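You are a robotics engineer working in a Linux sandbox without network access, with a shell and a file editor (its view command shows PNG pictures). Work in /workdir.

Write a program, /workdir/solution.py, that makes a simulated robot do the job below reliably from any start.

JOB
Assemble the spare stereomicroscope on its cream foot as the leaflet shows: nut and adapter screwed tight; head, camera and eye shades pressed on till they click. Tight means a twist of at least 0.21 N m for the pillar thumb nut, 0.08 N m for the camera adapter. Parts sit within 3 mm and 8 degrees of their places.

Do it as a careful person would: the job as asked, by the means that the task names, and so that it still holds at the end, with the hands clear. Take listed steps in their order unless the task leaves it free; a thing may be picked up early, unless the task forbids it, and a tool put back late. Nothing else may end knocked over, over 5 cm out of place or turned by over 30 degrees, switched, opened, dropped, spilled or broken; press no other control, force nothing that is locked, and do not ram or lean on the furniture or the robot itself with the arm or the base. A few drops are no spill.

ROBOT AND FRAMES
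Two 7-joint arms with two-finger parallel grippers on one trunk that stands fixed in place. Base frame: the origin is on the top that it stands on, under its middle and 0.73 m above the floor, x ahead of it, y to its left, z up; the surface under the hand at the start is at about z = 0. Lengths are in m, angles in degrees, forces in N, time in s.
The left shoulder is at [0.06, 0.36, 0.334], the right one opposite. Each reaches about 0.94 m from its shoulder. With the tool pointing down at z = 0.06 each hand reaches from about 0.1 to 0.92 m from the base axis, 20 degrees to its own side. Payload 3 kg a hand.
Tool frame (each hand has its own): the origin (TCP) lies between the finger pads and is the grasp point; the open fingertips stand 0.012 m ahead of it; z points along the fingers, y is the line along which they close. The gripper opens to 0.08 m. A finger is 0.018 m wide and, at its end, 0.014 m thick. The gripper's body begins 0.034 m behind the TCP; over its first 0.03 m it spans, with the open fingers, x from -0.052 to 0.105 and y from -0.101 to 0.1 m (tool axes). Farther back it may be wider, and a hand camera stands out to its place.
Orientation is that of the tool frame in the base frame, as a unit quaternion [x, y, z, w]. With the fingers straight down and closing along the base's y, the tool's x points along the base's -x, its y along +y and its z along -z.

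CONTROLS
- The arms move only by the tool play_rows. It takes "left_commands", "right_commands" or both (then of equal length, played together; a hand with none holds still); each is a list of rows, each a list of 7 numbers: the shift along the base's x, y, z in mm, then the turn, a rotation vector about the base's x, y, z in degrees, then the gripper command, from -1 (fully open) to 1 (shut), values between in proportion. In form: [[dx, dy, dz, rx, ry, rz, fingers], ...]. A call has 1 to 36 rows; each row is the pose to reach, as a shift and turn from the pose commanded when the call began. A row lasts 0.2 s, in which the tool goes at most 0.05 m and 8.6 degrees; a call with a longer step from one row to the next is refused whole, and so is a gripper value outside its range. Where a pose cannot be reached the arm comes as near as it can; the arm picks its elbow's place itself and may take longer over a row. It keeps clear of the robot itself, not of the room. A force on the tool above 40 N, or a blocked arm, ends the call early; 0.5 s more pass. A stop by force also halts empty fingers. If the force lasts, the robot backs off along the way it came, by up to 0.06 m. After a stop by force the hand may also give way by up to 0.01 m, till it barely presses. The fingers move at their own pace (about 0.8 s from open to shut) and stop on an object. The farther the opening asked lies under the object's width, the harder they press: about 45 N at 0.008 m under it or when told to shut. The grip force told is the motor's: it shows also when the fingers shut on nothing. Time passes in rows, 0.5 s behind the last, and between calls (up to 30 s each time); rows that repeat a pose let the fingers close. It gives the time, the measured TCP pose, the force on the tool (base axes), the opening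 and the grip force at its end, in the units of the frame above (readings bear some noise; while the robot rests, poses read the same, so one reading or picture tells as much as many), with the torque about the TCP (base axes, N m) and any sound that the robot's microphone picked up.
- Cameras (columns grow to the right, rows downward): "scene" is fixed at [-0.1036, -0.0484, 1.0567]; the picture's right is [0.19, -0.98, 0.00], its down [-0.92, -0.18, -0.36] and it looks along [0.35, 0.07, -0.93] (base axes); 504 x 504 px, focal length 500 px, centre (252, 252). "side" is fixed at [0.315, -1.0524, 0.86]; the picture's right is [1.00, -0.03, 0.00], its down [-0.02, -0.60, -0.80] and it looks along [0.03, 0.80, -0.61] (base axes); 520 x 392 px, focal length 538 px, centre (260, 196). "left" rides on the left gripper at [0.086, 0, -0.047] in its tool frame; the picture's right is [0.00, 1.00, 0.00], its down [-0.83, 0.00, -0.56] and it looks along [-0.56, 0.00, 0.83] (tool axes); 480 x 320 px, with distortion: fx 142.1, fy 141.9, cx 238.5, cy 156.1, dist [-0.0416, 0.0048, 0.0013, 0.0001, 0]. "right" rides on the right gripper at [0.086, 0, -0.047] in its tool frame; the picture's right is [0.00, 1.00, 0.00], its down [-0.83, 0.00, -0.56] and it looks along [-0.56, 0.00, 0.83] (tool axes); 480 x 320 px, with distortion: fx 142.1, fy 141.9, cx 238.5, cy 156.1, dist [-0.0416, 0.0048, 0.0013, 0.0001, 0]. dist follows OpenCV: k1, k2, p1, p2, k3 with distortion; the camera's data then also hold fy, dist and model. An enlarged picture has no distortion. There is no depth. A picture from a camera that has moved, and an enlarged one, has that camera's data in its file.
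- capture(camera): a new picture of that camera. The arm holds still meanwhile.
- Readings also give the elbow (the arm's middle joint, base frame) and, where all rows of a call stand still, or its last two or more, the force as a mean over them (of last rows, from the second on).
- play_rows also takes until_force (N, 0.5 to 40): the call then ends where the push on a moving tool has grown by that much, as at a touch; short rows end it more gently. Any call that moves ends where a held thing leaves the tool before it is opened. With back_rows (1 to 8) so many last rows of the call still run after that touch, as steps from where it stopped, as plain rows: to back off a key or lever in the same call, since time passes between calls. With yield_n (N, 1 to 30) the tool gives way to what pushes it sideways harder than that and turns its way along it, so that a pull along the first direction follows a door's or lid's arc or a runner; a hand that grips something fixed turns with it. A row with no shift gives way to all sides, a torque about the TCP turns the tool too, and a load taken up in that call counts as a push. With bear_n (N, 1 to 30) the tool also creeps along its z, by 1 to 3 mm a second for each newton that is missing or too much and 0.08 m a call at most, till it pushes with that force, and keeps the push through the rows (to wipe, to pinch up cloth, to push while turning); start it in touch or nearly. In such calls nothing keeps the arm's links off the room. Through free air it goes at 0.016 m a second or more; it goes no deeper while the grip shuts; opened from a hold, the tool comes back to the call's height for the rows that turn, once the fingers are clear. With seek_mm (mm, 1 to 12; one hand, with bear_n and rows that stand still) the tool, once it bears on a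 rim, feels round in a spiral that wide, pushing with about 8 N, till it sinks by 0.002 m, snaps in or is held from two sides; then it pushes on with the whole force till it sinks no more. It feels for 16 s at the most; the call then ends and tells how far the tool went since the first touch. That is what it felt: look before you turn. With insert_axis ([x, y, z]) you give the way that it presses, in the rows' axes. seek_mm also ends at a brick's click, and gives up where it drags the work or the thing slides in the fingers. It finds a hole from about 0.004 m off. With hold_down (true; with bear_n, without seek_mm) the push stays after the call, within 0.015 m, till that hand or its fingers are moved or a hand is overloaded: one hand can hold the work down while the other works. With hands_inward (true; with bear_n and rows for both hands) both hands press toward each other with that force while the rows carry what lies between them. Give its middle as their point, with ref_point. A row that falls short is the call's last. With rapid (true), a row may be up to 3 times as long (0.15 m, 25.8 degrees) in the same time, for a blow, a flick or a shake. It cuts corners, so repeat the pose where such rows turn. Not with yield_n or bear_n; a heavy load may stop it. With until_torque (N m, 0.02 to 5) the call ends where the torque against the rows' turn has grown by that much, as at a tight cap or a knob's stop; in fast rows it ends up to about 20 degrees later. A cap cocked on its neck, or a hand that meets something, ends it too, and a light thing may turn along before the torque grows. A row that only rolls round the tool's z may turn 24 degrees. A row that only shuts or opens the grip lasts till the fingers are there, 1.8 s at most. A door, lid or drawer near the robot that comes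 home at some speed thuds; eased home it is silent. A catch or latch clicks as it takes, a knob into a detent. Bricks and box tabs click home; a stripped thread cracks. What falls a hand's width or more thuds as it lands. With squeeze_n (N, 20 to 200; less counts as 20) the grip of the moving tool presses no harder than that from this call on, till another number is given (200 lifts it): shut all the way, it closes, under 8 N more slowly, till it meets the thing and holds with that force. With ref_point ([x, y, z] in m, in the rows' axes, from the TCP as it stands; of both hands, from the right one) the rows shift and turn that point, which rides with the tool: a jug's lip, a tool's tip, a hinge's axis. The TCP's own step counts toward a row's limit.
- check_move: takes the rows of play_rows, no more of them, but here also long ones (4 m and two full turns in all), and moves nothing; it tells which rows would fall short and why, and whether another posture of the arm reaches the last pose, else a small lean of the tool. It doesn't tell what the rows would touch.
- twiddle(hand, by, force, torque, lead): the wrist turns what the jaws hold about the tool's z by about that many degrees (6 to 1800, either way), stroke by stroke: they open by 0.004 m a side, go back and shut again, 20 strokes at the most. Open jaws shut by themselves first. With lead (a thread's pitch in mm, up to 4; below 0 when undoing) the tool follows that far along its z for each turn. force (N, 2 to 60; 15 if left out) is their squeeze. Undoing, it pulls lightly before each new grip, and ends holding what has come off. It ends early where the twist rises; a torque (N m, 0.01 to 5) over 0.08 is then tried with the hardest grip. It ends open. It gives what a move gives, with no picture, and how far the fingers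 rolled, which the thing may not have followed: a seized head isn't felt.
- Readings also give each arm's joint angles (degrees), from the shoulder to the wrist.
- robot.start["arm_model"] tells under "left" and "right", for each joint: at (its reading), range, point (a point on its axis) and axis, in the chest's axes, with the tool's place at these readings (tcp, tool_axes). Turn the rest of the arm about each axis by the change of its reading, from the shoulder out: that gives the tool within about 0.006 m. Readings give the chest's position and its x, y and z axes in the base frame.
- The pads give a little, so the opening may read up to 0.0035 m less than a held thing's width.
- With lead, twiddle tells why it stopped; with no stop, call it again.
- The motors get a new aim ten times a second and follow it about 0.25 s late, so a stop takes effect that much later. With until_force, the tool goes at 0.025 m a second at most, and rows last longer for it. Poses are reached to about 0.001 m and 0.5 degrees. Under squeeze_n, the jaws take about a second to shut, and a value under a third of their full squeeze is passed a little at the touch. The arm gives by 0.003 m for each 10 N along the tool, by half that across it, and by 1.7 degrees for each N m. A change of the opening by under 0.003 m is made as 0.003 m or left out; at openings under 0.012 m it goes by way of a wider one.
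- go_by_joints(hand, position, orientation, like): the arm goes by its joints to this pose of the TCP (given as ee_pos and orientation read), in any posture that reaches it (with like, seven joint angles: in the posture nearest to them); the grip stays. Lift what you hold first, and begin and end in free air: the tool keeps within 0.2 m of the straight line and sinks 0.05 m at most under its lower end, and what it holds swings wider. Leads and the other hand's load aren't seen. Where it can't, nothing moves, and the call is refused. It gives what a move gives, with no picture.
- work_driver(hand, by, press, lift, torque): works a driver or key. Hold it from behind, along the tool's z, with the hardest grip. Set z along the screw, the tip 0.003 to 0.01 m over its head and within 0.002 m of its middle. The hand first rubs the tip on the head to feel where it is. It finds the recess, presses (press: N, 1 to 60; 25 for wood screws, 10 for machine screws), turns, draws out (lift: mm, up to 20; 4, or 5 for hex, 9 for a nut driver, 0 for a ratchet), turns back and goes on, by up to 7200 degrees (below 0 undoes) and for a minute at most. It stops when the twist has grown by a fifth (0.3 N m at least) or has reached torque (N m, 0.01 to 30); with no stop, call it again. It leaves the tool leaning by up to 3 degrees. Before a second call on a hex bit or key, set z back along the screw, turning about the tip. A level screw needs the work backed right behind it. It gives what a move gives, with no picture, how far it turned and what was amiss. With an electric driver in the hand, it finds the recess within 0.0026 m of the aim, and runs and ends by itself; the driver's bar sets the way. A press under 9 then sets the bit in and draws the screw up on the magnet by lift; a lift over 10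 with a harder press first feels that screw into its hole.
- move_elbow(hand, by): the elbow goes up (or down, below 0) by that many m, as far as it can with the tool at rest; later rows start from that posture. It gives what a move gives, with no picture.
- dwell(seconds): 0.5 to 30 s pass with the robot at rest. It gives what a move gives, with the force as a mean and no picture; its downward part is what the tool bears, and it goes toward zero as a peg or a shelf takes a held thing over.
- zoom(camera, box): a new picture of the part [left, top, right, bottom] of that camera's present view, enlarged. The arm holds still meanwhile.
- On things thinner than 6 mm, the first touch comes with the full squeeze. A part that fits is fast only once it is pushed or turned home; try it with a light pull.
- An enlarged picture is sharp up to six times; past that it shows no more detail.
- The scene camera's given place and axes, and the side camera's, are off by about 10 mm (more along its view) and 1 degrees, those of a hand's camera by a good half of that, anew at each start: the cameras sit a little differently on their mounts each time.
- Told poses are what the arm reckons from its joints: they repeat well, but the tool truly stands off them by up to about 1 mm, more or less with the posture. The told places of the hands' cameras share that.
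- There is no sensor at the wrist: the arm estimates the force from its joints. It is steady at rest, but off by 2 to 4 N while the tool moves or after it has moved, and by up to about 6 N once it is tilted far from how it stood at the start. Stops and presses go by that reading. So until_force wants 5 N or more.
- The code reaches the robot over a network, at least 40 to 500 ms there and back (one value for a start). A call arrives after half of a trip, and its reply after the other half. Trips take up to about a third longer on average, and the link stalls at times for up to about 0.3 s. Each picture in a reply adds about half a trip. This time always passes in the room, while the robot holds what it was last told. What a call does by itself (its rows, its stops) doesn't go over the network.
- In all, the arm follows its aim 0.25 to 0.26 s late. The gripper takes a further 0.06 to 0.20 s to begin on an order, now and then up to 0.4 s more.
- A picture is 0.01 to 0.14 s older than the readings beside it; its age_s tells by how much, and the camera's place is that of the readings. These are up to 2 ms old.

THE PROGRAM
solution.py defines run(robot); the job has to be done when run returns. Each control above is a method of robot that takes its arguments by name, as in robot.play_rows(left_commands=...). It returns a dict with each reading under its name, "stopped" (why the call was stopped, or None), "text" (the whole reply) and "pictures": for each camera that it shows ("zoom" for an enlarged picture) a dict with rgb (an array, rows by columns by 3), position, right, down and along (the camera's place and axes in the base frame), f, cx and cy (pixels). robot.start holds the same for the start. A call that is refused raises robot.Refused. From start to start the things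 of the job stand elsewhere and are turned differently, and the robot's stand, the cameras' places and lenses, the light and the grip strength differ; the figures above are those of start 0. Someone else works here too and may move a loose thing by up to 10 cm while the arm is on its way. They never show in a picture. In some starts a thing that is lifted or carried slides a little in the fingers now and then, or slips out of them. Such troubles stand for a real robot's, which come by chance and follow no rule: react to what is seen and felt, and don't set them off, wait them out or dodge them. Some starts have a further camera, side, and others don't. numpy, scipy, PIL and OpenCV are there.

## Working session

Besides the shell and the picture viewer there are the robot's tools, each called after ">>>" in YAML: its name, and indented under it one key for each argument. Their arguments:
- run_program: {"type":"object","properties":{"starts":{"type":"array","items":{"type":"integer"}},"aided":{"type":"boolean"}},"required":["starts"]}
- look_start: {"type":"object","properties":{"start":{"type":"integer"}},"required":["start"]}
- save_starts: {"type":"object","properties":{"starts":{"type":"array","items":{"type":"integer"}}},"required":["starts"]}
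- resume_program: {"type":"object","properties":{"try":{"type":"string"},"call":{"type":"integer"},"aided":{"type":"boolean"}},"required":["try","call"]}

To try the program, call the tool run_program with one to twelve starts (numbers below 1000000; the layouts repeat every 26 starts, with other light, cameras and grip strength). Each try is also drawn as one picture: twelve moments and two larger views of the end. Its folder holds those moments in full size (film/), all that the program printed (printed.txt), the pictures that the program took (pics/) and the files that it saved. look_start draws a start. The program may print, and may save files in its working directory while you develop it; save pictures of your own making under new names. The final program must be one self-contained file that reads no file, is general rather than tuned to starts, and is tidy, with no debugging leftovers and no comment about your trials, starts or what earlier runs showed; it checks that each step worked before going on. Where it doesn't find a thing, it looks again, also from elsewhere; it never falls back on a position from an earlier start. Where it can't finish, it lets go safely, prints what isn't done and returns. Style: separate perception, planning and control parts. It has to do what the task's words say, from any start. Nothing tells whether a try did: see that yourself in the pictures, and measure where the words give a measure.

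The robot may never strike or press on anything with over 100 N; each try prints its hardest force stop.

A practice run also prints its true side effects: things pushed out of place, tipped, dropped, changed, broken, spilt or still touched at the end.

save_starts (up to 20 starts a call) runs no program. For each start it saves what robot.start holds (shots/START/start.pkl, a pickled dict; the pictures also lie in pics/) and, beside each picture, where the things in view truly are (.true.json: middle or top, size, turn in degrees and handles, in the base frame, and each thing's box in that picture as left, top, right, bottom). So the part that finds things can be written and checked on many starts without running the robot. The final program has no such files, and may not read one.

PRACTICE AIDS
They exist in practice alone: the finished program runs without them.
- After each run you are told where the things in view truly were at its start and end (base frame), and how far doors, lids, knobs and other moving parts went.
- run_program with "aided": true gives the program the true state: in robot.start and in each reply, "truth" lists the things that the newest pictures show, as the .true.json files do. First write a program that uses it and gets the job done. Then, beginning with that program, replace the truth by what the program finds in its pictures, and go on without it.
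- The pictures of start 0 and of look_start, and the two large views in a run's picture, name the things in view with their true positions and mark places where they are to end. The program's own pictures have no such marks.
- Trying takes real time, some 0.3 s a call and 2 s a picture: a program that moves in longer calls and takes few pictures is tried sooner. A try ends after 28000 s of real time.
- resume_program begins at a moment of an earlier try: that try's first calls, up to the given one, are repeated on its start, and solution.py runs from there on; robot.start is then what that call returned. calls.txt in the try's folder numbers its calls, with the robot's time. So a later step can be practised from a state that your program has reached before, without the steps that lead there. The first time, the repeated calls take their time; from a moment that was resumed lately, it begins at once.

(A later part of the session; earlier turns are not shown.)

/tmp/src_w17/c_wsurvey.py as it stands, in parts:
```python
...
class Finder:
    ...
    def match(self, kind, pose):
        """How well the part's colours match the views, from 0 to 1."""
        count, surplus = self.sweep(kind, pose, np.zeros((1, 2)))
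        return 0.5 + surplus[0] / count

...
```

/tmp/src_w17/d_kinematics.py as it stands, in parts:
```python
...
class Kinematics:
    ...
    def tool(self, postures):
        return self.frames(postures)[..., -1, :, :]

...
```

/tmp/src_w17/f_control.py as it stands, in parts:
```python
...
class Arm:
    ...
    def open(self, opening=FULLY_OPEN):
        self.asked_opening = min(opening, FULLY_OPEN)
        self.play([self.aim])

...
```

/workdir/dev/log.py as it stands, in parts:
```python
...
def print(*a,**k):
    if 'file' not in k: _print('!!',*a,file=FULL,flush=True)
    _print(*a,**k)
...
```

View /workdir/m.png

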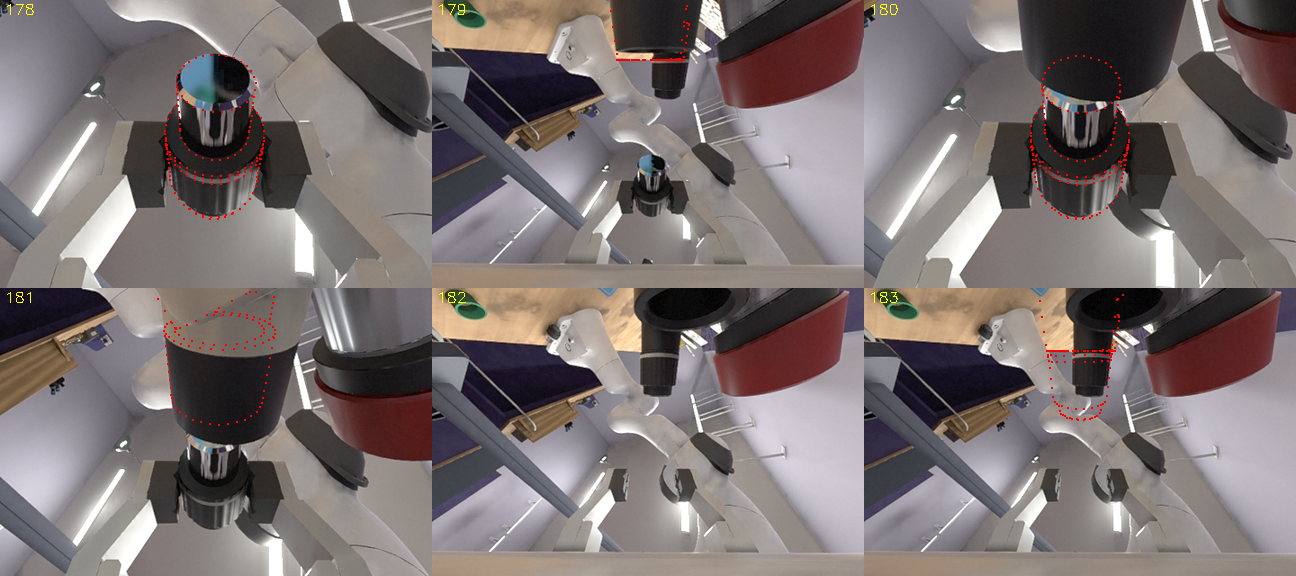

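```bash
cd /workdir && cat src/e_planning.py
```

```text
# ======================================================================================
# Planning: clearances, postures and routes
# ======================================================================================

@dataclass
class Block:
    """An obstacle: a rectangle of half sides `core`, grown by `radius`, +-`half` high in its pose."""
    pose: np.ndarray
    core: tuple
    radius: float
    half: float


def post(x, y, radius, bottom, top):
    return Block(shift(x, y, (bottom + top) / 2), (0, 0), radius, (top - bottom) / 2)


def block_round(solid):
    half = (solid.top - solid.bottom) / 2
    return Block(solid.at @ shift(z=solid.bottom + half), solid.core, solid.radius, half)


def box(low, high, frame=np.eye(4)):
    half = np.subtract(high, low) / 2
    return Block(frame @ shift(*np.add(low, half)), half[:2], 0.0, half[2])


class Obstacles:
    FAR = 0.06

    def __init__(self, blocks):
        self.inverses = np.array([inverse(b.pose) for b in blocks])
        self.centres = np.array([b.pose[:3, 3] for b in blocks])
        self.sizes = np.array([[*b.core, b.radius, b.half] for b in blocks])
        self.bounds = np.hypot(np.hypot(*self.sizes.T[:2]) + self.sizes[:, 2], self.sizes[:, 3])

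    def clearance(self, centres, radii):
        """The least gap, up to FAR, between the blocks and each set of balls (last axes: ball, xyz)."""
        points = centres.reshape(-1, 3)
        radii = np.broadcast_to(radii, centres.shape[:-1]).ravel()
        squares = (points ** 2).sum(1)[:, None] - 2 * points @ self.centres.T + (self.centres ** 2).sum(1)
        ball, block = np.nonzero(squares < (self.bounds + radii.max() + self.FAR) ** 2)
        local = np.abs(np.einsum("nij,nj->ni", self.inverses[block, :3, :3], points[ball])
                       + self.inverses[block, :3, 3])
        sizes = self.sizes[block]
        outside = local[:, :2] - sizes[:, :2]
        across = np.hypot(*np.maximum(outside, 0).T) + np.minimum(outside.max(1), 0) - sizes[:, 2]
        along = local[:, 2] - sizes[:, 3]
        gaps = (np.hypot(np.maximum(across, 0), np.maximum(along, 0))
                + np.minimum(np.maximum(across, along), 0) - radii[ball])
        least = np.full(len(points), self.FAR)
        np.minimum.at(least, ball, gaps)
        return least.reshape(centres.shape[:-1]).min(axis=-1)


# The room round the arms' bases that the robot keeps its grippers' bodies, their cameras and their fingers out of.
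BERTHS = Obstacles([replace(block_round(solid), radius=solid.radius + 0.024) for solid in ARM_BASES])
CAMERA_BERTHS = Obstacles([post(0.06, y, 0.091, 0, 0.15) for y in (-0.36, 0.36)])
FINGER_BERTHS = Obstacles([post(0.058, y, 0.106, 0.029, 0.4) for y in (-0.36, 0.36)])
SHOULDER_BERTH = 0.02       # what it keeps besides between one arm and the other's shoulder

# Balls that cover the right arm's links (the left arm is its mirror image): link, centre in its frame, radius.
LINK_BALLS = np.array([
    (0, 0, 0, -0.14, 0.06), (0, 0, 0, -0.07, 0.065), (0, 0, 0.075, 0, 0.062), (0, 0, -0.075, 0, 0.062),
    (1, 0, -0.07, 0, 0.068), (1, 0, -0.13, 0, 0.06), (1, 0, -0.19, 0, 0.058),
    (2, 0, 0, -0.07, 0.06), (2, 0.04, 0, -0.03, 0.065), (3, 0, 0, 0.058, 0.062), (3, 0, 0, -0.058, 0.062),
    (3, -0.05, 0.035, 0, 0.064), (3, -0.0825, 0.08, 0, 0.06), (3, -0.0825, 0.14, 0, 0.06),
    (4, 0, 0.015, -0.19, 0.06), (4, 0, 0.06, -0.14, 0.045), (4, 0, 0.08, -0.08, 0.045), (4, 0, 0.075, 0, 0.06),
    (5, 0, 0, 0, 0.06), (5, 0.045, 0, 0, 0.058), (5, 0.088, 0.045, 0, 0.052), (5, 0.088, -0.02, 0, 0.052),
    (6, 0, 0, 0.075, 0.055)])
LINK_OF_BALL, LINK_RADII = LINK_BALLS[:, 0].astype(int), LINK_BALLS[:, 4]

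# Balls that cover the gripper's body and its camera: centre in the tool frame, radius.
HAND_BALLS = np.array(
    [(x, y, -0.052, 0.018) for x in (-0.008, 0.008) for y in np.linspace(-0.086, 0.086, 13)]
    + [(0, y, -0.09, 0.036) for y in np.linspace(-0.07, 0.07, 5)]
    + [(-0.038, y, z, 0.018) for y in (-0.015, 0.015) for z in (-0.055, -0.08)]
    + [(0.089, 0, -0.057, 0.023), (0.058, 0, -0.08, 0.016), (0, 0, -0.125, 0.046)])
CAMERA_BALLS = np.array([(0.102, y, -0.066, 0.023) for y in (-0.01, 0.01)])     # as the robot reckons with it


@cache
def hand_balls(opening):
    """The balls of the gripper with its fingers at this opening."""
    finger = np.array([(x, y, z, 0.004) for x in (-0.0055, 0.0055) for y in (0.004, 0.0105) for z in (0.008, -0.003)]
                      + [(x, 0.001, 0.011, 0.001) for x in (-0.008, 0.008)]
                      + [(0, 0.016, -0.014, 0.009), (0, 0.023, -0.026, 0.01)])
    finger[:, 1] += opening / 2
    return np.vstack([HAND_BALLS, finger, finger * (1, -1, 1, 1)])


def link_centres(frames, side):
    local = LINK_BALLS[:, 1:4].copy()
    local[LINK_OF_BALL == 4, 1] *= side
    links = np.take(frames, LINK_OF_BALL, axis=-3)
    return np.einsum("...bij,bj->...bi", links[..., :3, :3], local) + links[..., :3, 3]


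def arm_solids(kinematics, posture):
    """Solids round an arm's links."""
    centres = link_centres(kinematics.frames(posture), kinematics.side)
    return [rod("robot", radius / MM, -radius / MM, radius / MM, at=shift(*centre))
            for centre, radius in zip(centres, LINK_RADII)]


def carried(tools, balls):
    """The centres of balls that ride with the tool, for any array of tool poses."""
    return balls[:, :3] @ np.swapaxes(tools[..., :3, :3], -1, -2) + tools[..., None, :3, 3]


def arm_balls(kinematics, posture, opening):
    """The balls of a whole arm with its gripper, in the base frame."""
    frames, gripper = kinematics.frames(posture), hand_balls(opening)
    centres = np.vstack([link_centres(frames, kinematics.side), carried(frames[-1], gripper)])
    return np.column_stack([centres, np.append(LINK_RADII, gripper[:, 3])])


def fine_path(poses, step=0.025, swing=10.0):
    path = [poses[0]]
    for start, end in zip(poses, poses[1:]):
        count = int(max(gap(start, end) / step, np.linalg.norm(rotation_between(start, end)) / swing)) + 1
        path += [blend(start, end, (index + 1) / count) for index in range(count)]
    return path


def thinned(poses, step=0.035, swing=7.0):
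    """Keeps of a dense path, without its first pose, as few poses as the length of a row allows."""
    kept = [poses[0]]
    for pose, following in zip(poses[1:], poses[2:]):
        if gap(kept[-1], following) > step or np.linalg.norm(rotation_between(kept[-1], following)) > swing:
            kept.append(pose)
    return kept[1:] + [poses[-1]]


def shortfall(value, comfortable):
    """0 where a margin is comfortable, rising to 1 where none is left."""
    return np.clip(1 - value / comfortable, 0, 1) ** 2


PARKED = np.array([0.0, -45.0, 0.0, 120.0, 0.0, 105.0, 0.0])
RAISED = np.array([0.0, -15.0, 0.0, 120.0, 0.0, 75.0, 0.0])


def raised(posture, share):
    """A posture that keeps the arm's and the hand's headings but is partly lifted into free air."""
    high = RAISED.copy()
    high[0], high[6] = posture[0] + posture[2], posture[6]
    return posture + share * (high - posture)


class Planner:
    """Plans for one arm among obstacles that stand still. It foresees the postures that rows lead to."""

    def __init__(self, kinematics, blocks):
        self.kinematics = kinematics
        self.obstacles = Obstacles(blocks)

    def arm_clearance(self, postures):
        """The least gap of the links to the room, and of the wrist and hand to the arm itself."""
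        frames = self.kinematics.frames(postures)
        centres = link_centres(frames, self.kinematics.side)
        moving, outer, inner = LINK_OF_BALL > 1, LINK_OF_BALL > 4, LINK_OF_BALL < 2
        room = self.obstacles.clearance(centres[:, moving], LINK_RADII[moving])
        table = (centres[:, moving, 2] - LINK_RADII[moving]).min(axis=1)
        far = np.concatenate([centres[:, outer], carried(frames[:, -1], HAND_BALLS)], axis=1)
        apart = np.linalg.norm(far[:, :, None] - centres[:, None, inner], axis=-1)
        itself = apart - np.append(LINK_RADII[outer], HAND_BALLS[:, 3])[:, None] - LINK_RADII[inner]
        return np.minimum(np.minimum(room, table), itself.min(axis=(1, 2)) - 0.015)

    def hand_clearance(self, tools, balls):
        """The least gap of the gripper to the obstacles; below 0 too where it would meet the table."""
        tools = np.asarray(tools)
        centres = carried(tools, balls)
        table = (centres[..., 2] - balls[:, 3]).min(axis=-1) - MM
        room, bulky = self.obstacles.clearance(centres, balls[:, 3]), balls[:, 3] > 0.015
        radii = balls[:, 3] + 11 * MM * (bulky & (balls[:, 0] < 0.05))
        for berths, which in ((BERTHS, bulky), (FINGER_BERTHS, ~bulky)):
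            if which.any():
                room = np.minimum(room, berths.clearance(centres[..., which, :], radii[which]))
        if bulky.any():
            room = np.minimum(room, CAMERA_BERTHS.clearance(carried(tools, CAMERA_BALLS), CAMERA_BALLS[:, 3]))
        return np.where(table < 0, table, room)

    def foresee(self, postures, path):
        """The run of postures along a path of tool poses from each posture, and how far the joints can follow it."""
        runs, counts = np.repeat(postures[:, None], len(path), axis=1), np.zeros(len(postures), int)
        for index, pose in enumerate(path):
            moved, reached = self.kinematics.track(postures, pose)
            counts += ((counts == index) & reached & (np.abs(moved - postures).max(axis=1) < 25)
                       & (self.kinematics.slack(moved) > 1))
            if counts.max() <= index:
                break
            postures = runs[:, index] = np.where(counts[:, None] > index, moved, postures)
        return runs, counts

    def strain(self, runs):
        """How awkward each run of postures is: near a joint's end, an obstacle or full stretch. Infinite if unsafe."""
        slack = self.kinematics.slack(runs).min(axis=1)
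        room = self.arm_clearance(runs.reshape(-1, 7)).reshape(len(runs), -1).min(axis=1)
        strain = 4 * shortfall(slack, 16) + 5 * shortfall(room, 0.05) + 3 * shortfall(runs[..., 3].min(axis=1) - 25, 40)
        return np.where((slack > 2.5) & (room > 0.005), strain, np.inf)

    def best_run(self, path):
        """The cost of the least awkward run of postures along a path of tool poses, and that run."""
        postures = self.kinematics.postures(path[0], 2.0)
        postures = postures[self.kinematics.slack(postures) > 2.5]
        if not len(postures):
            return np.inf, None
        elbows = self.kinematics.frames(postures)[:, 3, 2, 3]
        oddness = 20 * (elbows.max() - elbows) + ((postures[:, 2::2] / (70, 130, 200)) ** 2).sum(axis=1)
        chosen = []
        for index in np.argsort(oddness)[:np.count_nonzero(oddness < 8)]:
            if len(chosen) < 10 and (np.abs(postures[chosen] - postures[index]).max(axis=1) > 15).all():
                chosen.append(index)
        if not chosen:
            return np.inf, None
        runs, counts = self.foresee(postures[chosen], path)
        costs = np.where(counts == len(path), self.strain(runs) + oddness[chosen], np.inf)
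        return float(costs.min()), runs[costs.argmin()]


def leg(start, end):
    """The postures on the straight way from one posture to another, without the first."""
    return np.linspace(start, end, int(np.abs(end - start).max() / 2.5) + 2)[1:]


class Router:
    """Finds a way through free air from one posture to the pose of another. Gaps may be small only near its ends."""
    MARGIN, DRIFT = 0.025, 20.0
    random = np.random.default_rng(0)

    def __init__(self, planner, start, goal, balls):
        self.planner, self.kinematics, self.balls = planner, planner.kinematics, balls
        self.ends = np.array([start, goal])
        tools = self.kinematics.tool(self.ends)
        self.marks = carried(tools, balls[::8])
        self.hand_gaps, self.arm_gaps = self.hand_gap(tools) - 0.002, planner.arm_clearance(self.ends) - 0.01

    def hand_gap(self, tools):
        table = (carried(tools, self.balls)[..., 2] - self.balls[:, 3]).min(axis=-1)
        return np.minimum(self.planner.hand_clearance(tools, self.balls), table)

    def free(self, postures, leeway=0.0):
        tools = self.kinematics.tool(postures)
        away = np.abs(carried(tools, self.balls[::8])[:, None] - self.marks).max(axis=(2, 3))
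        hand, arm = (np.minimum((gaps + 0.1 * away).min(axis=1), self.MARGIN) for gaps in (self.hand_gaps, self.arm_gaps))
        return ((self.hand_gap(tools) > hand - leeway / 4)
                & (self.planner.arm_clearance(postures) > arm - leeway * (arm > 0.02)))

    def sample(self):
        posture = raised(self.ends[0] + self.random.random() * (self.ends[1] - self.ends[0]), self.random.random())
        posture += self.random.normal(0, 1, 7) * (20, 18, 3, 18, 15, 22, 40)
        return np.clip(posture, self.kinematics.low + 8, self.kinematics.high - 8)

    def grow(self, tree, target):
        """Lengthens the nearest branch of a tree toward a posture. Tells whether it got there."""
        branch = min(tree, key=lambda branch: (np.abs(branch[-1] - target) * (3, 3, 3, 3, 1, 2, 1)).sum())
        postures = leg(branch[-1], target)
        count = np.append(self.free(postures), False).argmin()
        tree += [branch + [postures[index]] for index in range((count - 1) % 8, count, 8)]
        return count == len(postures)

    def seedling(self, posture):
        """A tree whose branches lead straight away from a posture: up, ahead, outward, and back along the fingers."""
        tool, tree = self.kinematics.tool(posture), [[posture]]
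        for way in np.array([UP, (1, 0, 1), (1, 0, 0), (1, -self.kinematics.side, 0), -tool[:3, 2]]):
            path = [along(tool, unit(way), length) for length in np.arange(0.02, 0.25, 0.02)]
            (run,), (count,) = self.planner.foresee(posture[None], path)
            count = min(count, np.append(self.free(run), False).argmin())
            tree += [[posture, *run[:end]] for end in range(count, 0, -4)]
        return tree

    def explore(self, attempts=250):
        """Corner postures of a free way, found by growing a tree from each end; None if the trees do not meet."""
        trees = [self.seedling(posture) for posture in self.ends]
        for attempt in range(attempts):
            one, other = trees[attempt % 2], trees[1 - attempt % 2]
            self.grow(one, self.sample())
            if self.grow(other, one[-1][-1]):
                return trees[0][-1] + trees[1][-1][::-1]
        return None

    def promising(self):
        """A quick guess at whether there is a way."""
        return max(map(len, self.seedling(self.ends[1]))) > 5 or bool(self.explore(60))

    def shortened(self, corners):
        kept = [0]
        while kept[-1] < len(corners) - 1:
            kept.append(next((index for index in range(len(corners) - 1, kept[-1] + 1, -1)
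                              if self.free(leg(corners[kept[-1]], corners[index])).all()), kept[-1] + 1))
        return [corners[index] for index in kept]

    def candidates(self):
        start, goal = self.ends
        for first, last in ((0, 0), (0.3, 0.3), (0, 0.5), (0.5, 0), (0.6, 0.6), (1, 1)):
            yield [start, raised(start, first), raised(goal, last), goal]
        for corners in filter(None, (self.explore() for _ in range(5))):
            yield self.shortened(corners)

    def stages(self, postures):
        """Cuts a way where rows would let the elbow drift off it. Each stage is its tool poses and its last posture."""
        stages = []
        while len(postures) > 1 and len(stages) < 12:
            tools = self.kinematics.tool(postures)
            (foreseen,), (count,) = self.planner.foresee(postures[:1], tools[1:])
            if not count:
                return None
            foreseen = foreseen[:count]
            close = np.abs(foreseen - postures[1:count + 1]).max(axis=1) < self.DRIFT
            count = max(np.append(close & self.free(foreseen, 0.008), False).argmin(), 1)
            stages.append((thinned(tools[:count + 1]), postures[count]))
            postures = postures[count:]
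        return stages if len(postures) == 1 else None

    def way(self):
        """The stages of a free way, or None."""
        for corners in self.candidates():
            postures = np.vstack([corners[0], *map(leg, corners, corners[1:])])
            stages = self.free(postures).all() and self.stages(postures)
            if stages:
                return stages
        return None
```

```bash
cd /workdir && sed -n 1,406p src/g_bench.py | sed -n 95,406p
```

```text
class Dock:
    """A place where a part is taken or left: its pose, the turns that make no difference, and the straight way out."""
    pose: np.ndarray
    turns: list
    way: np.ndarray
    length: float
    gape: float             # how much wider than the part the fingers are there
    depth: float = 0.0      # how near to the pose the hand goes
    hull: np.ndarray = None     # points on a part that may as well be drawn out along the fingers
    fall: np.ndarray = None     # how a part that is left on the table settles, in its own frame

    @cached_property
    def poses(self):
        return self.pose @ np.array(self.turns)

    def opening(self, grip):
        return min(grip.width + self.gape, FULLY_OPEN)

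    def over_table(self, grip):
        """For each of the turns, whether a hand with this grip comes from above and stays off the table."""
        tools, balls = along(self.poses @ grip.tool, self.way, self.depth), hand_balls(self.opening(grip))
        lowest = (tools[:, 2, :3] @ balls[:, :3].T + tools[:, 2, 3:] - balls[:, 3]).min(axis=1)
        return (tools[:, 2, 2] < 0.3) & (lowest > MM)

    def ways(self, tool, obstacles):
        """The ways out for a tool pose, each with its cost."""
        if abs(tool[:3, 1] @ self.way) < 0.3:
            yield 0.0, self.way
        if self.hull is not None and -0.98 < tool[2, 2] < -0.4:
            swept = self.hull - np.linspace(0.01, self.length, 8)[:, None, None] * tool[:3, 2]
            if obstacles.clearance(swept, 0.0).min() > 4 * MM:
                yield 1.0, -tool[:3, 2]


def table_dock(part):
    kind, turns = part.kind, part.kind.turns()
    if kind.reversible and part.toppled:
        turns += [choice @ shift(z=2 * kind.centre[2]) @ turn(y=180) for choice in turns]
    return Dock(part.pose, turns, UP, 0.1, 14 * MM, hull=transform(part.pose, kind.outline))


def seat_dock(step, seat):
    return Dock(seat, step.kind.turns(), seat[:3, 2], step.entry * MM + 0.06, 10 * MM,
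                step.stop * MM if step.action == "slide" else 0.0)


@dataclass
class Approach:
    """How one arm comes to a dock with a certain grip."""
    cost: float
    dock: Dock
    turn: np.ndarray        # the one chosen of the dock's turns
    way: np.ndarray
    posture: np.ndarray     # at the far end of the way
    inner: np.ndarray       # and at the dock

    @property
    def landing(self):
        """Where a part that is left on the table comes to rest."""
        return self.dock.pose @ self.turn @ self.dock.fall


@dataclass
class Transfer:
    cost: float
    hand: str
    grip: Grip
    pick: Approach
    place: Approach


def best_approach(planner, grip, dock):
    """The least awkward way to bring a grip to a dock, or None."""
    balls = hand_balls(dock.opening(grip))
    body, fingers = balls[:len(HAND_BALLS)], balls[len(HAND_BALLS):]
    tools, possible = dock.poses @ grip.tool, dock.over_table(grip)
    if possible.any():
        possible[possible] = planner.hand_clearance(along(tools[possible], dock.way, dock.depth), balls) > 0.2 * MM
    options = []
    for choice, tool in itertools.compress(zip(dock.turns, tools), possible):
        for cost, way in dock.ways(tool, planner.obstacles):
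            path = [along(tool, way, length) for length in np.linspace(dock.length, dock.depth, 7)]
            body_room = planner.hand_clearance(path, body).min()
            finger_room = planner.hand_clearance(path[:-1] + [along(path[-1], way, 5 * MM)], fingers).min()
            if body_room > 3 * MM and finger_room > 1.5 * MM:
                cost += 4 * shortfall(body_room, 0.025) + 3 * shortfall(finger_room, 0.008)
                options.append((cost, choice, way, path))
    best = None
    for crowding, choice, way, path in sorted(options, key=lambda option: option[0]):
        if best and crowding > best.cost - 0.5:
            break
        strain, postures = planner.best_run(path)
        if crowding + strain < (best.cost if best else np.inf) and (
                strain < 3 or Router(planner, PARKED, postures[0], balls).promising()):
            best = Approach(crowding + strain, dock, choice, way, postures[0], postures[-1])
    return best


def seat_costs(planners, step, seat):
    """The costs of the ways to bring a step's part to its seat."""
    for grip, planner in itertools.product(step.kind.grips, planners.values()):
        approach = best_approach(planner, grip, seat_dock(step, seat))
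        if approach:
            yield approach.cost + grip.cost


def best_turning(planner, step, part):
    """The best approach to screw a part down, if the hand has room to turn all round; else None."""
    grip, dock = SCREWING_GRIPS[step.kind], seat_dock(step, part.pose)
    sweep = [part.pose @ choice @ mm(z=-step.stop) @ grip.tool for choice in dock.turns]
    return best_approach(planner, grip, dock) if planner.hand_clearance(sweep, HAND_BALLS).min() > 3 * MM else None


def steadying_options(planners, head):
    """The ways to take the head from its side: cost, hand, grip and approach."""
    for (hand, planner), grip in itertools.product(planners.items(), STEADYING_GRIPS):
        approach = best_approach(planner, grip, Dock(head.pose, [np.eye(4)], -(head.pose @ grip.tool)[:3, 2], 0.05, 0.02))
        if approach:
            yield approach.cost + grip.cost, hand, grip, approach


def best_transfer(planners, choices, source, targets, penalty):
    """The hand and the grip that best suit the source and one of the targets; or None. The targets differ only in
    place and are listed by preference. `penalty` rates a hand and a grip by past trouble."""
    found = []
    choices = [grip for grip in choices if all(dock.over_table(grip).any() for dock in (source, *targets[:1]))]
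    for cost, hand, grip in sorted(((grip.cost + penalty(hand, grip), hand, grip) for grip in choices for hand in planners),
                                   key=lambda option: option[0]):
        if len(found) > 20 or any(cost > transfer.cost - 1 for transfer in found):
            break
        pick = best_approach(planners[hand], grip, source)
        place = pick and next(filter(None, (best_approach(planners[hand], grip, target) for target in targets)), None)
        if place:
            found.append(Transfer(cost + pick.cost + place.cost, hand, grip, pick, place))
    return min(found, key=lambda transfer: transfer.cost, default=None)


def pinch(points, tool):
    """What the pads meet of a part's points: the middle, the width, and how many mm the contacts are from the
    pads' edges. None if the contacts do not face each other."""
    x, y, z = transform(inverse(tool), points).T
    inset = np.minimum(9 * MM - np.abs(x), 11 * MM - np.abs(z - MM))
    if not (inset > 2 * MM).any():
        return None
    low, high = y[inset > -3 * MM].min(), y[inset > -3 * MM].max()
    contacts = [(inset > 2 * MM) & (np.abs(y - side) < 1.2 * MM) for side in (low, high)]
    if not all(contact.any() for contact in contacts) or np.hypot(*(
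            along[contacts[0]].mean() - along[contacts[1]].mean() for along in (x, z))) > 4 * MM:
        return None
    return (low + high) / 2, high - low, min(inset[contact].max() for contact in contacts) / MM


def grip_bodies(kind):
    """What a part can be held by: a frame whose y is a way to close the fingers on it, and its points."""
    if not kind.period:
        return [(shift(*kind.centre) @ face, np.vstack([kind.skin[0], kind.hull])) for face in (np.eye(4), turn(x=90))]
    faces = [turn(z=angle) for angle in range(0, int(kind.period), 90)] + [turn(x=90), turn(x=-90)]
    return [(block_round(solid).pose @ face, np.vstack([solid.skin(2 * MM), solid.corners()]))
            for solid in kind.solids if solid.top - solid.bottom > 0.014 for face in faces]


@cache
def spare_grips(kind):
    """Grips from all round a part, some of them with the fingertips only, for one that does not stand as it should."""
    itself, found = Obstacles(Part(kind, np.eye(4)).blocks), []
    for (frame, points), pitch in itertools.product(grip_bodies(kind), range(-180, 180, 10)):
        for back, aside in itertools.product(range(0, 36, 5), (0, -6, 6, -12, 12, -24, 24, -34, 34)):
            tool = frame @ turn(y=pitch) @ mm(aside, 0, back) @ FINGERS_DOWN
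            middle, width, inset = pinch(points, tool) or (0, 0, 0)
            tool, width = tool @ shift(y=middle), round(width, 4)
            if 0.012 < width < 0.064 and all(itself.clearance(carried(tool, balls), balls[:, 3]) > room for balls, room in (
                    (hand_balls(width + 14 * MM), 2.5 * MM), (hand_balls(width + 4 * MM), MM))):
                found.append(Grip(tool, width, 11 - min(inset, 7) + np.linalg.norm(tool[:3, 3] - kind.mass_centre) / 0.012))
    return found


def free_spots(bench):
    """Places on the table that both hands reach, the roomiest first and well apart."""
    spots = np.array([(x, y, 0.04) for x in np.arange(0.2, 0.56, 0.02) for y in np.arange(-0.4, 0.41, 0.02)
                      if np.hypot(x - 0.06, abs(y) - 0.36) > 0.25])
    room = Obstacles(bench.blocks()).clearance(spots[:, None], 0.06) - 0.1 * np.abs(spots[:, 1]) ** 2
    chosen = []
    for spot in spots[np.argsort(-room)][:np.count_nonzero(room > 0)]:
        if all(np.linalg.norm(spot[:2] - other) > 0.12 for other in chosen):
            chosen.append(tuple(spot[:2]))
    return chosen[:6]


def spot_docks(spots, kind, rest):
    """For each way to leave a part so that it settles in a rest, the docks at these spots."""
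    for twin in kind.turns(180) if rest[2, 2] < 0.9 else [np.eye(4)]:
        for pose in kind.leanings(rest @ twin):
            turns = [inverse(pose) @ turn(z=angle) @ pose for angle in range(0, 360, 15)]
            yield [Dock(shift(*spot) @ pose, turns, UP, 0.1, 14 * MM, fall=inverse(pose) @ rest @ twin) for spot in spots]


@dataclass
class Shove:
    """How shut fingers push a part over the table."""
    hand: str
    approach: Approach      # down behind the part
    path: list              # the tool's poses from there on
    change: np.ndarray      # how the part should move


SHOVE_LENGTH, SWIVEL = 0.07, 20.0
WORK_ZONE = ((0.338, -0.15), (0.39, 0.2))       # where the foot's middle lets the hands get at all the seats


def fingertips(height):
    """Poses of shut fingers that end so many mm above a frame."""
    return [Grip(mm(z=height + abs(pitch) / 6) @ turn(y=pitch) @ mm(z=12) @ FINGERS_DOWN, 0.0, 0.0)
            for pitch in (0, 20, -20, 40)]


def poking_options(planners, step, seat):
    """The ways to lay shut fingers on the outer face of a wheel: cost, hand, grip and approach."""
    for (hand, planner), grip in itertools.product(planners.items(), fingertips(step.kind.hull[:, 2].max() / MM)):
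        approach = best_approach(planner, grip, replace(seat_dock(step, seat), gape=0.0))
        if approach:
            yield approach.cost, hand, grip, approach


def best_push(planners, planners_without, contact, way, change):
    """The best shove at a point of a part's side, along `way` at first, that moves the part by `change`; or None."""
    headings, found = np.array([turn(z=angle) for angle in range(0, 360, 30)]), []
    for room, grip, hand in itertools.product((0.015, 0.024), fingertips(4), planners):
        start, planner = shift(*contact - room * way), planners_without[hand]
        touching = shift(*contact - 0.01 * way) @ headings @ grip.tool
        paths = [[blend(start @ choice @ grip.tool, change @ tool, share) for share in np.linspace(0, 1, 7)]
                 for choice, tool in zip(headings, touching)]
        free = ((planner.hand_clearance(paths, hand_balls(0.0)).min(axis=1) > 2 * MM)
                & (planners[hand].hand_clearance(touching, HAND_BALLS) > 2 * MM))
        dock = Dock(start, list(headings[free]), UP, 0.1, 0.0, hull=start[None, :3, 3] + 0.01 * UP)
        approach = free.any() and best_approach(planners[hand], grip, dock)
        if approach:
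            path = next(path for path, choice in zip(paths, headings) if np.allclose(choice, approach.turn))
            runs, (count,) = planner.foresee(approach.inner[None], path)
            cost = approach.cost + planner.strain(runs)[0]
            if count == len(path) and cost < np.inf:
                found.append((cost, Shove(hand, approach, path, change)))
    return min(found, key=lambda option: option[0], default=(0, None))[1]


def shoving_ways(bench, part):
    """The free directions in which a shove takes a part toward more room, the best first."""
    others, spots = Obstacles(bench.blocks(part)), np.array(free_spots(bench) or [(0.3, 0)])
    hull = transform(part.pose, part.kind.outline)

    def promise(move):
        place = part.centre + move
        return others.clearance((place + 0.05 * UP)[None], 0.1) - np.linalg.norm(spots - place[:2], axis=1).min() / 2

    ways = [way for way in (turn(z=angle)[:3, 0] for angle in range(0, 360, 20))
            if promise(SHOVE_LENGTH * way) > promise(0) + 0.005
            and others.clearance(hull + np.linspace(0.01, SHOVE_LENGTH + 0.01, 8)[:, None, None] * way, 0.0).min() > MM]
    return sorted(ways, key=lambda way: -promise(SHOVE_LENGTH * way))


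def best_shove(planners, planners_without, bench, part):
    """A shove for a part that lies where no hand can take it, or None."""
    middle, hull = transform(part.pose, part.kind.mass_centre) * (1, 1, 0), transform(part.pose, part.kind.hull)
    shoves = (best_push(planners, planners_without, middle + ((hull - middle) @ way).min() * way, way,
                        shift(*SHOVE_LENGTH * way)) for way in shoving_ways(bench, part))
    return next(filter(None, shoves), None)


def misplacement(foot):
    """How many mm a pose of the foot lies outside the work zone. Each degree by which the axles do not point to the
    left and the right counts as two."""
    outside = np.linalg.norm(foot[:2, 3] - np.clip(foot[:2, 3], *WORK_ZONE))
    return np.hypot(outside / MM, 2 * wrap(90 - heading(foot), 180))


def crowding(part, foot):
    """How many mm a pose of the foot leaves the pillar too near to a part for a hand to get at it from all sides."""
    return max(0.2 - np.linalg.norm((transform(foot, PILLAR) - part.centre)[:2]), 0) / MM + misplacement(foot) / 4


def foot_pushes(foot):
    """Pushes at the foot's sides: the point, the direction and how the foot moves. Pushed in the middle of a side it
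    slides; pushed at a side's end it turns about a point near its far end."""
    angle = np.clip(wrap(90 - heading(foot), 180), -SWIVEL, SWIVEL)
    for side, (depth, width) in zip(range(0, 360, 90), 2 * [(72, 56), (87, 42)]):
        frame = foot @ turn(z=side)
        way, pivot = -frame[:3, 0], frame @ mm(y=-90 * np.sign(angle))
        yield (frame @ mm(depth, width * np.sign(angle)))[:3, 3], way, pivot @ turn(z=angle) @ inverse(pivot)
        for length in (0.025, 0.045):
            yield (frame @ mm(depth))[:3, 3], way, shift(*length * way)


def room_beside(parts, foot, change):
    """How near the foot comes to some parts when it is pushed, even if it goes a little too far."""
    poses = np.array([blend(foot.pose, change @ foot.pose, share) for share in (0.4, 0.8, 1, 1.2)])
    obstacles = Obstacles([block for part in parts for block in part.blocks])
    return obstacles.clearance(carried(poses, foot.kind.hull[::2]), 0.0).min()


def best_foot_shove(planners, planners_without, bench, fault, home):
    """The shove that best lessens a fault of the foot's pose without straying far from `home`, or None. It may brush
    a loose part that lies right against the foot, and nothing else."""
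    foot, options = joined(bench.fitted, bench.foot.pose), []
    others = bench.fixtures + [part for part in bench.loose
                               if Obstacles(foot.blocks).clearance(transform(part.pose, part.kind.outline), 0.0) > 0.012]
    for contact, way, change in foot_pushes(foot.pose):
        goal = change @ foot.pose
        if fault(goal) < fault(foot.pose) - 6 and room_beside(others, foot, change) > 0.01:
            options.append((fault(goal) + 0.3 * gap(goal, home) / MM, contact, way, change))
    shoves = (best_push(planners, planners_without, *push) for _, *push in sorted(options, key=lambda option: option[0]))
    return next(filter(None, shoves), None)
```

```bash
cd /workdir && export OMP_NUM_THREADS=1 OPENBLAS_NUM_THREADS=1 && cat > /tmp/st.py <<'EOF'
import glob,re,collections,numpy as np
H=collections.defaultdict(list)
for f in sorted(glob.glob('runs/0[6-8]*/detail.txt')):
    kind=None; last=None
    for l in open(f):
        if l.startswith('== step'): kind=' '.join(l.split('call')[0].split()[3:]); 
        if l.startswith('  LOAD'): held=True; last=None
        m=re.match(r'\s+feel \d+ 7 (\w+) \[([^\]]*)\]',l)
        if m and kind: last=(float(m.group(2).split()[2]),m.group(1),f[5:17])
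        elif last and not l.startswith('    seek') and not l.startswith('      #'):
            if held: H[kind].append(last)
            last=None; held=False
for k,v in H.items():
    h=np.array([x[0] for x in v]); print(k,len(h),np.percentile(h,[0,2,50,98,100]).round(1),[x for x in v if x[0]<-1.8][:8])
EOF
python3 /tmp/st.py; cat src/[a-l]_*.py > /tmp/cur.py; python3 - <<'EOF'
import runpy,numpy as np
S=runpy.run_path('/tmp/cur.py')
for st in S['LEAFLET']:
    print(st.kind.name,st.action,st.entry,st.stop,sorted({round(float((g.tool[:3,:3]@(-.56,0,.83))[2]),2) for g in st.kind.grips}))
EOF
grep -n "0.56\|CAMERA\b\|MOUNT" src/*.py | head; grep -n "over_table" src/*.py; grep -n "ARM_BASES" -A6 src/b_xkit.py | head -30
```

```text
stage disc 41 [-0.8 -0.8  0.4  2.2  2.9] []
stage clip 83 [-0.9 -0.7 -0.1  0.7  1.4] []
stop collar 44 [ 4.9 24.1 28.2 57.3 71.9] []
focus arm 41 [-1.3 -1.1  0.   1.7  2.4] []
pillar thumb nut 41 [7.9 8.1 8.7 9.3 9.5] []
focus wheel 81 [-8.5 -4.8 -1.2  0.8  1.1] [(-2.0, 'HALT', '063_start0/d'), (-2.1, 'HALT', '063_start20/'), (-3.8, 'free', '075_start108'), (-2.6, 'HALT', '075_start117'), (-2.1, 'HALT', '075_start118'), (-5.6, 'free', '075_start124'), (-2.2, 'HALT', '079_start143'), (-3.5, 'HALT', '079_start151')]
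light ring 41 [-1.7 -1.3 -0.1 13.9 14.9] []
zoom objective 40 [-0.7 -0.6 -0.1  9.2  9.2] []
zoom ring 38 [-1.  -0.9 -0.2  1.1  1.3] []
binocular head 38 [0.4 0.4 1.1 1.9 2. ] []
camera adapter 39 [1.4 1.6 2.5 5.2 5.7] []
camera 38 [5.4 5.4 6.3 6.9 7.1] []
eyepiece 76 [-3.7 -0.6  0.3  1.2  1.6] [(-3.7, 'free', '087_start60/')]
eye shade 74 [-0.4  0.4  2.1  2.8  2.9] []
stage disc set 4 2 [-1.0, -0.99, -0.96, -0.95, -0.94, -0.83, -0.66, -0.52]
stage clip set 12 2 [-1.0, -0.99, -0.96, -0.95, -0.83, -0.66, -0.52]
stage clip set 12 2 [-1.0, -0.99, -0.96, -0.95, -0.83, -0.66, -0.52]
stop collar slide 86 28 [-1.0, -0.99, -0.96, -0.95, -0.83, -0.66, -0.52]
focus arm set 62 4 [-1.0, -0.99, -0.96, -0.95, -0.83, -0.66, -0.52]
pillar thumb nut screw 14 7.8 [-1.0, -0.99, -0.96, -0.95, -0.83, -0.66, -0.52]
focus wheel set 16 0.0 [-1.0, -0.98, -0.95, -0.83, -0.66]
focus wheel set 16 0.0 [-1.0, -0.98, -0.95, -0.83, -0.66]
light ring set 22 4 [-1.0, -0.99, -0.96, -0.95, -0.83, -0.66, -0.52]
zoom objective set 43 4 [-1.0, -0.99, -0.96, -0.95, -0.83, -0.66, -0.52]
zoom ring set 34 4 [-1.0, -0.99, -0.96, -0.95, -0.83, -0.66, -0.52]
binocular head press 14 5 [-0.83]
camera adapter screw 11.4 2.7 [-0.76, -0.56, -0.19, 0.07, 0.33, 0.56]
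camera press 10 6.5 [-1.0, -0.99, -0.96, -0.95, -0.83, -0.66, -0.52]
eyepiece set 20 1 [-1.0, -0.99, -0.96, -0.95, -0.83, -0.66, -0.52]
eyepiece set 20 1 [-1.0, -0.99, -0.96, -0.95, -0.83, -0.66, -0.52]
eye shade press 8 2 [-1.0, -0.99, -0.96, -0.95, -0.83, -0.66, -0.52]
eye shade press 8 2 [-1.0, -0.99, -0.96, -0.95, -0.83, -0.66, -0.52]
src/b_xkit.py:163:CAMERA = Kind("camera", [
src/b_xkit.py:199:    Step(CAMERA, ADAPTER, mm(z=31.7), 10, "press", 6.5, effort=30),
src/c_wsurvey.py:22:    STRICT, LENIENT, LEAST_MERIT = 0.56, 0.44, 0.22
src/g_bench.py:273:    spots = np.array([(x, y, 0.04) for x in np.arange(0.2, 0.56, 0.02) for y in np.arange(-0.4, 0.41, 0.02)
src/h_eyes.py:34:    MOUNT_SPREAD = np.array([6 * MM, 6 * MM, 10 * MM] + [np.radians(0.8)] * 3)
src/h_eyes.py:114:                                  + [x[:6] / self.MOUNT_SPREAD])
src/g_bench.py:113:    def over_table(self, grip):
src/g_bench.py:170:    tools, possible = dock.poses @ grip.tool, dock.over_table(grip)
src/g_bench.py:220:    choices = [grip for grip in choices if all(dock.over_table(grip).any() for dock in (source, *targets[:1]))]
src/l_job.py:41:        spare = [grip for grip in spare_grips(kind) if source.over_table(grip).any()]
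111:ARM_BASES = [solid.moved(mm(60, side * 360)) for side in (1, -1) for solid in (
112-    rod("cream", 10, 0, 20, core=(74, 85), at=mm(-70)), rod("cream", 72, 0, 60, core=(40, 0), at=mm(-40)),
113-    rod("cream", 64, 60, 140, core=(20, 0), at=mm(-20)), rod("cream", 57, 140, 330))]
114-STAND = Kind("robot's stand", [rod("black", 49, 0, 88), rod("black", 1, 87, 110, core=(96, 27), at=mm(-22)),
115:                               rod("black", 26, 0, 900, at=mm(-14, 0, 108) @ turn(y=-9)), *ARM_BASES])
116-EASEL = Kind("leaflet", [
117-    rod("cream", 1, -4, 0, core=(149, 210), at=mm(z=4) @ turn(y=-61) @ mm(150)),
118-    rod("metal", 1, 0, 3, core=(94, 210), at=mm(95))], period=360)
119-FOOT = Kind("microscope foot", [
120-    rod("cream", 15.5, 0, 15.6, bevel=1, core=(56.8, 71.8)),
121-    rod("cream", 8, 15.6, 18.5, core=(57.6, 45.7), at=mm(y=-26.8)),
```

```bash
cd /workdir && sed -n 1,94p src/g_bench.py | grep -n "" | sed -n 1,5p >/dev/null; grep -n "^ADAPTER" -A6 src/b_xkit.py; grep -n "def grips" -A16 src/b_xkit.py; for f in runs/0[6-8]*/detail.txt; do awk '/== step 12/{f=1} /== step 13/{f=0} f&&/  pick/' $f; done | grep -o "grip \[[^]]*\]" | sort | uniq -c | sort -rn; echo; for f in runs/0[5-8]*/detail.txt; do awk '/== step/{k=$4" "$5} /  pick/&&!/up 1.00/{print k": "$0}' $f; done | sed 's/: .*up/ up/; s/cost.*//' | head -50; sed -n 1,60p src/h_eyes.py
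```

```text
161:ADAPTER = Kind("camera adapter", [rod("metal", 14.2, 0, 31.7), rod("black", 10.8, 31.7, 41, bevel=1)],
162-               grips(28.5, (21,), (-45, -60, -75, -90, 75, 90), back=4), lies=True)
163-CAMERA = Kind("camera", [
164-    tube("black", 12.8, 19.9, 0, 9.5), rod("red", 21.9, 9.5, 33.7, bevel=2), rod("glass", 13, 33.7, 33.9)],
165-    grips(43.8, (26,), LEANS))
166-EYEPIECE = Kind("eyepiece", [
167-    rod("metal", 10, 0, 19.3), rod("black", 14.3, 19.3, 41.2), tube("cream", 13.8, 14.4, 20.7, 22.8),
16:def grips(width, heights, pitches=(0,), yaws=(0,), at=(0, 0), back=0.0, cost=0.0):
17-    """Grips across a part. A pitch above 0 leans the hand away from its camera; `back` draws it out a little."""
18-    return [Grip(mm(*at, height) @ turn(z=yaw) @ turn(y=pitch) @ mm(z=back) @ FINGERS_DOWN, width * MM,
19-                 cost + abs(pitch) / 20 + 0.3 * rank)
20-            for rank, height in enumerate(heights) for pitch in pitches for yaw in yaws]
21-
22-
23-@dataclass(eq=False)
24-class Kind:
25-    """A sort of part. Its frame stands under the hole or shank by which it is fitted, with z as in the assembly."""
26-    name: str
27-    solids: list
28-    grips: list = field(default_factory=list)
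29-    period: float = 0.0     # the least turn about z that makes no difference; 0 for a round part
30-    lies: bool = False      # whether it is laid out on its side
31-    reversible: bool = False
32-
     19 grip [ 3.9  0.  22.   0.  75.   0. ]
     12 grip [ -2.8   0.   23.8   0.  -45.    0. ]
      4 grip [10.   0.  33.2  0.  60.   0. ]
      4 grip [ 4.  0. 21.  0. 90.  0.]
      4 grip [ -3.5   0.   23.    0.  -60.    0. ]
      2 grip [ 11.5   0.   26.5   0.  130.    0. ]
      2 grip [ 0.   0.  20.5 69.3 69.3 69.3]
      1 grip [10.   0.  32.5  0.  90.   0. ]
      1 grip [10.   0.   8.5  0.  90.   0. ]
      1 grip [ 4.3  2.5 20.5 52.4 90.7 90.7]

camera adapter up -0.00 grip [ 3.9  0.  22.   0.  75.   0. ] 
zoom objective up 0.15 grip [ 11.9  -0.   53.6   0.  100.    0. ] 
camera adapter up -0.00 grip [ 4.3  2.5 20.5 52.4 90.7 90.7] 
camera adapter up 0.00 grip [ -2.8   0.   23.8   0.  -45.    0. ] 
camera adapter up 0.00 grip [10.   0.  33.2  0.  60.   0. ] 
camera adapter up 0.00 grip [ -2.8   0.   23.8   0.  -45.    0. ] 
eyepiece call up -0.01 grip [ -6.4   0.   32.2   0.  -40.    0. ] 
eyepiece call up -0.01 grip [  1.    0.   30.5   0.  100.    0. ] 
eyepiece call up 0.87 grip [ 0.  0. 37.  0.  0.  0.] 
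camera adapter up -0.00 grip [ 0.   0.  20.5 69.3 69.3 69.3] 
camera adapter up 0.00 grip [ -2.8   0.   23.8   0.  -45.    0. ] 
camera adapter up -0.00 grip [ 11.5   0.   26.5   0.  130.    0. ] 
camera adapter up 0.00 grip [ 4.  0. 21.  0. 90.  0.] 
camera adapter up -0.00 grip [ 3.9  0.  22.   0.  75.   0. ] 
camera adapter up -0.00 grip [ 3.9  0.  22.   0.  75.   0. ] 
camera adapter up -0.00 grip [ 4.  0. 21.  0. 90.  0.] 
camera adapter up -0.00 grip [ -2.8   0.   23.8   0.  -45.    0. ] 
camera adapter up -0.00 grip [ 4.3  2.5 20.5 52.4 90.7 90.7] 
camera adapter up 0.00 grip [ -2.8   0.   23.8   0.  -45.    0. ] 
camera adapter up -0.00 grip [ -3.5   0.   23.    0.  -60.    0. ] 
camera adapter up -0.00 grip [ 4.  0. 21.  0. 90.  0.] 
camera adapter up -0.00 grip [ 3.9  0.  22.   0.  75.   0. ] 
camera adapter up -0.00 grip [ 0.   0.  20.5 69.3 69.3 69.3] 
camera adapter up 0.00 grip [ 3.9  0.  22.   0.  75.   0. ] 
camera call up -1.00 grip [ 10.2   0.   11.3   0.  150.    0. ] 
camera call up 0.00 grip [ 0.  0. 17.  0. 70.  0.] 
camera adapter up 0.00 grip [ 3.9  0.  22.   0.  75.   0. ] 
focus wheel up -0.00 grip [ 0.  0. 18.  0. 45.  0.] 
camera adapter up 0.00 grip [10.   0.  33.2  0.  60.   0. ] 
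camera adapter up 0.00 grip [ -2.8   0.   23.8   0.  -45.    0. ] 
eye shade up -0.68 grip [ 12.9  -0.   -6.7   0.  140.    0. ] 
eye shade up -0.68 grip [ 11.5  -0.   -8.9   0.  130.    0. ] 
eye shade up -1.00 grip [  6.8  -0.  -10.2   0.  160.    0. ] 
eye shade up 0.14 grip [-2.1  0.  14.2  0.  70.   0. ] 
camera adapter up -0.00 grip [ 3.9  0.  22.   0.  75.   0. ] 
stage clip up -0.00 grip [10.   0.  20.8  0.  90.   0. ] 
stop collar up 0.99 grip [ 0.  0. 26.  0. -0. 90.] 
camera adapter up 0.00 grip [ 3.9  0.  22.   0.  75.   0. ] 
camera adapter up 0.00 grip [ 3.9  0.  22.   0.  75.   0. ] 
camera adapter up -0.00 grip [ 3.9  0.  22.   0.  75.   0. ] 
camera adapter up -0.00 grip [ 11.5   0.   26.5   0.  130.    0. ] 
camera adapter up 0.00 grip [ 3.9  0.  22.   0.  75.   0. ] 
stage clip up -0.00 grip [  0.   10.   25.3 -54.3  54.3  77.6] 
stage clip up 0.01 grip [  0.   10.   25.3 -54.3  54.3  77.6] 
pillar thumb up -1.00 grip [ 12.7  -0.   -0.5   0.  150.    0. ] 
pillar thumb up -1.00 grip [ 15.2  -0.   -4.8   0.  150.    0. ] 
pillar thumb up 0.00 grip [ 4.7 -0.  11.2  0.  70.   0. ] 
camera adapter up 0.00 grip [ -3.5   0.   23.    0.  -60.    0. ] 
eye shade up -1.00 grip [ 10.   -0.   -8.7   0.  150.    0. ] 
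eye shade up 0.14 grip [-1.   0.  14.5  0.  80.   0. ] 
# ======================================================================================
# Perception: the hand cameras
# ======================================================================================

PALM = rod("robot", 1, -100, -34, core=(29, 100))
PAD = rod("robot", 1, -11, 12.5, core=(9, 6.3))
KNUCKLE = rod("robot", 1, -36, -9, core=(10, 13))


def hand_solids(opening):
    return [PALM] + [solid.moved(shift(y=side * (opening / 2 + offset)))
                     for side in (1, -1) for solid, offset in ((PAD, 7 * MM), (KNUCKLE, 20 * MM))]


@dataclass
class Sheet:
    """A stitched picture of the table, the camera's pose as it was told, and what of the robot was in the way."""
    picture: dict
    told: np.ndarray
    cover: list


@dataclass
class Sighting:
    """The camera's pose as it was told, the foot's pose in the camera's frame, and how much that counts."""
    told: np.ndarray
    seen: np.ndarray
    weight: np.ndarray


class HandCamera:
    """Takes enlarged pictures, and corrects the pose that is told with them by what calibration found."""
    POSE_SPREAD = np.array([0.3 * MM] * 3 + [np.radians(0.08)] * 3)
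    MOUNT_SPREAD = np.array([6 * MM, 6 * MM, 10 * MM] + [np.radians(0.8)] * 3)

    def __init__(self, arm):
        self.arm = arm
        self.lens = arm.link.robot.start["pictures"][arm.hand]
        self.told_mounts = [inverse(arm.pose) @ camera_pose(self.lens)]
        self.size = np.array(self.lens["rgb"].shape[1::-1])
        self.correction, self.wood = np.eye(4), None

    @property
    def mount(self):
        """The camera's pose in the tool frame."""
        first = self.told_mounts[0]
        return nudged(first, np.mean([twist_between(first, m) for m in self.told_mounts], axis=0)) @ self.correction

    def pixels_of(self, points):
        """Where points fall in the camera's present, distorted picture, and how far ahead of it they lie."""
        local = transform(inverse(self.arm.pose @ self.mount), points)
        flat = local[..., :2] / np.maximum(local[..., 2:], 1e-3)
        square = np.minimum((flat ** 2).sum(axis=-1, keepdims=True), 4.0)
        bend = 1 + self.lens["dist"][0] * square + self.lens["dist"][1] * square ** 2
        return (self.lens["cx"], self.lens["cy"]) + self.lens["f"] * bend * flat, local[..., 2]

    def box_at(self, middle, share):
        """The box round a pixel that takes this share of the picture's width."""
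        half = np.clip(share, 1 / 6, 1) * self.size / 2
        middle = np.clip(middle, half, self.size - half)
```

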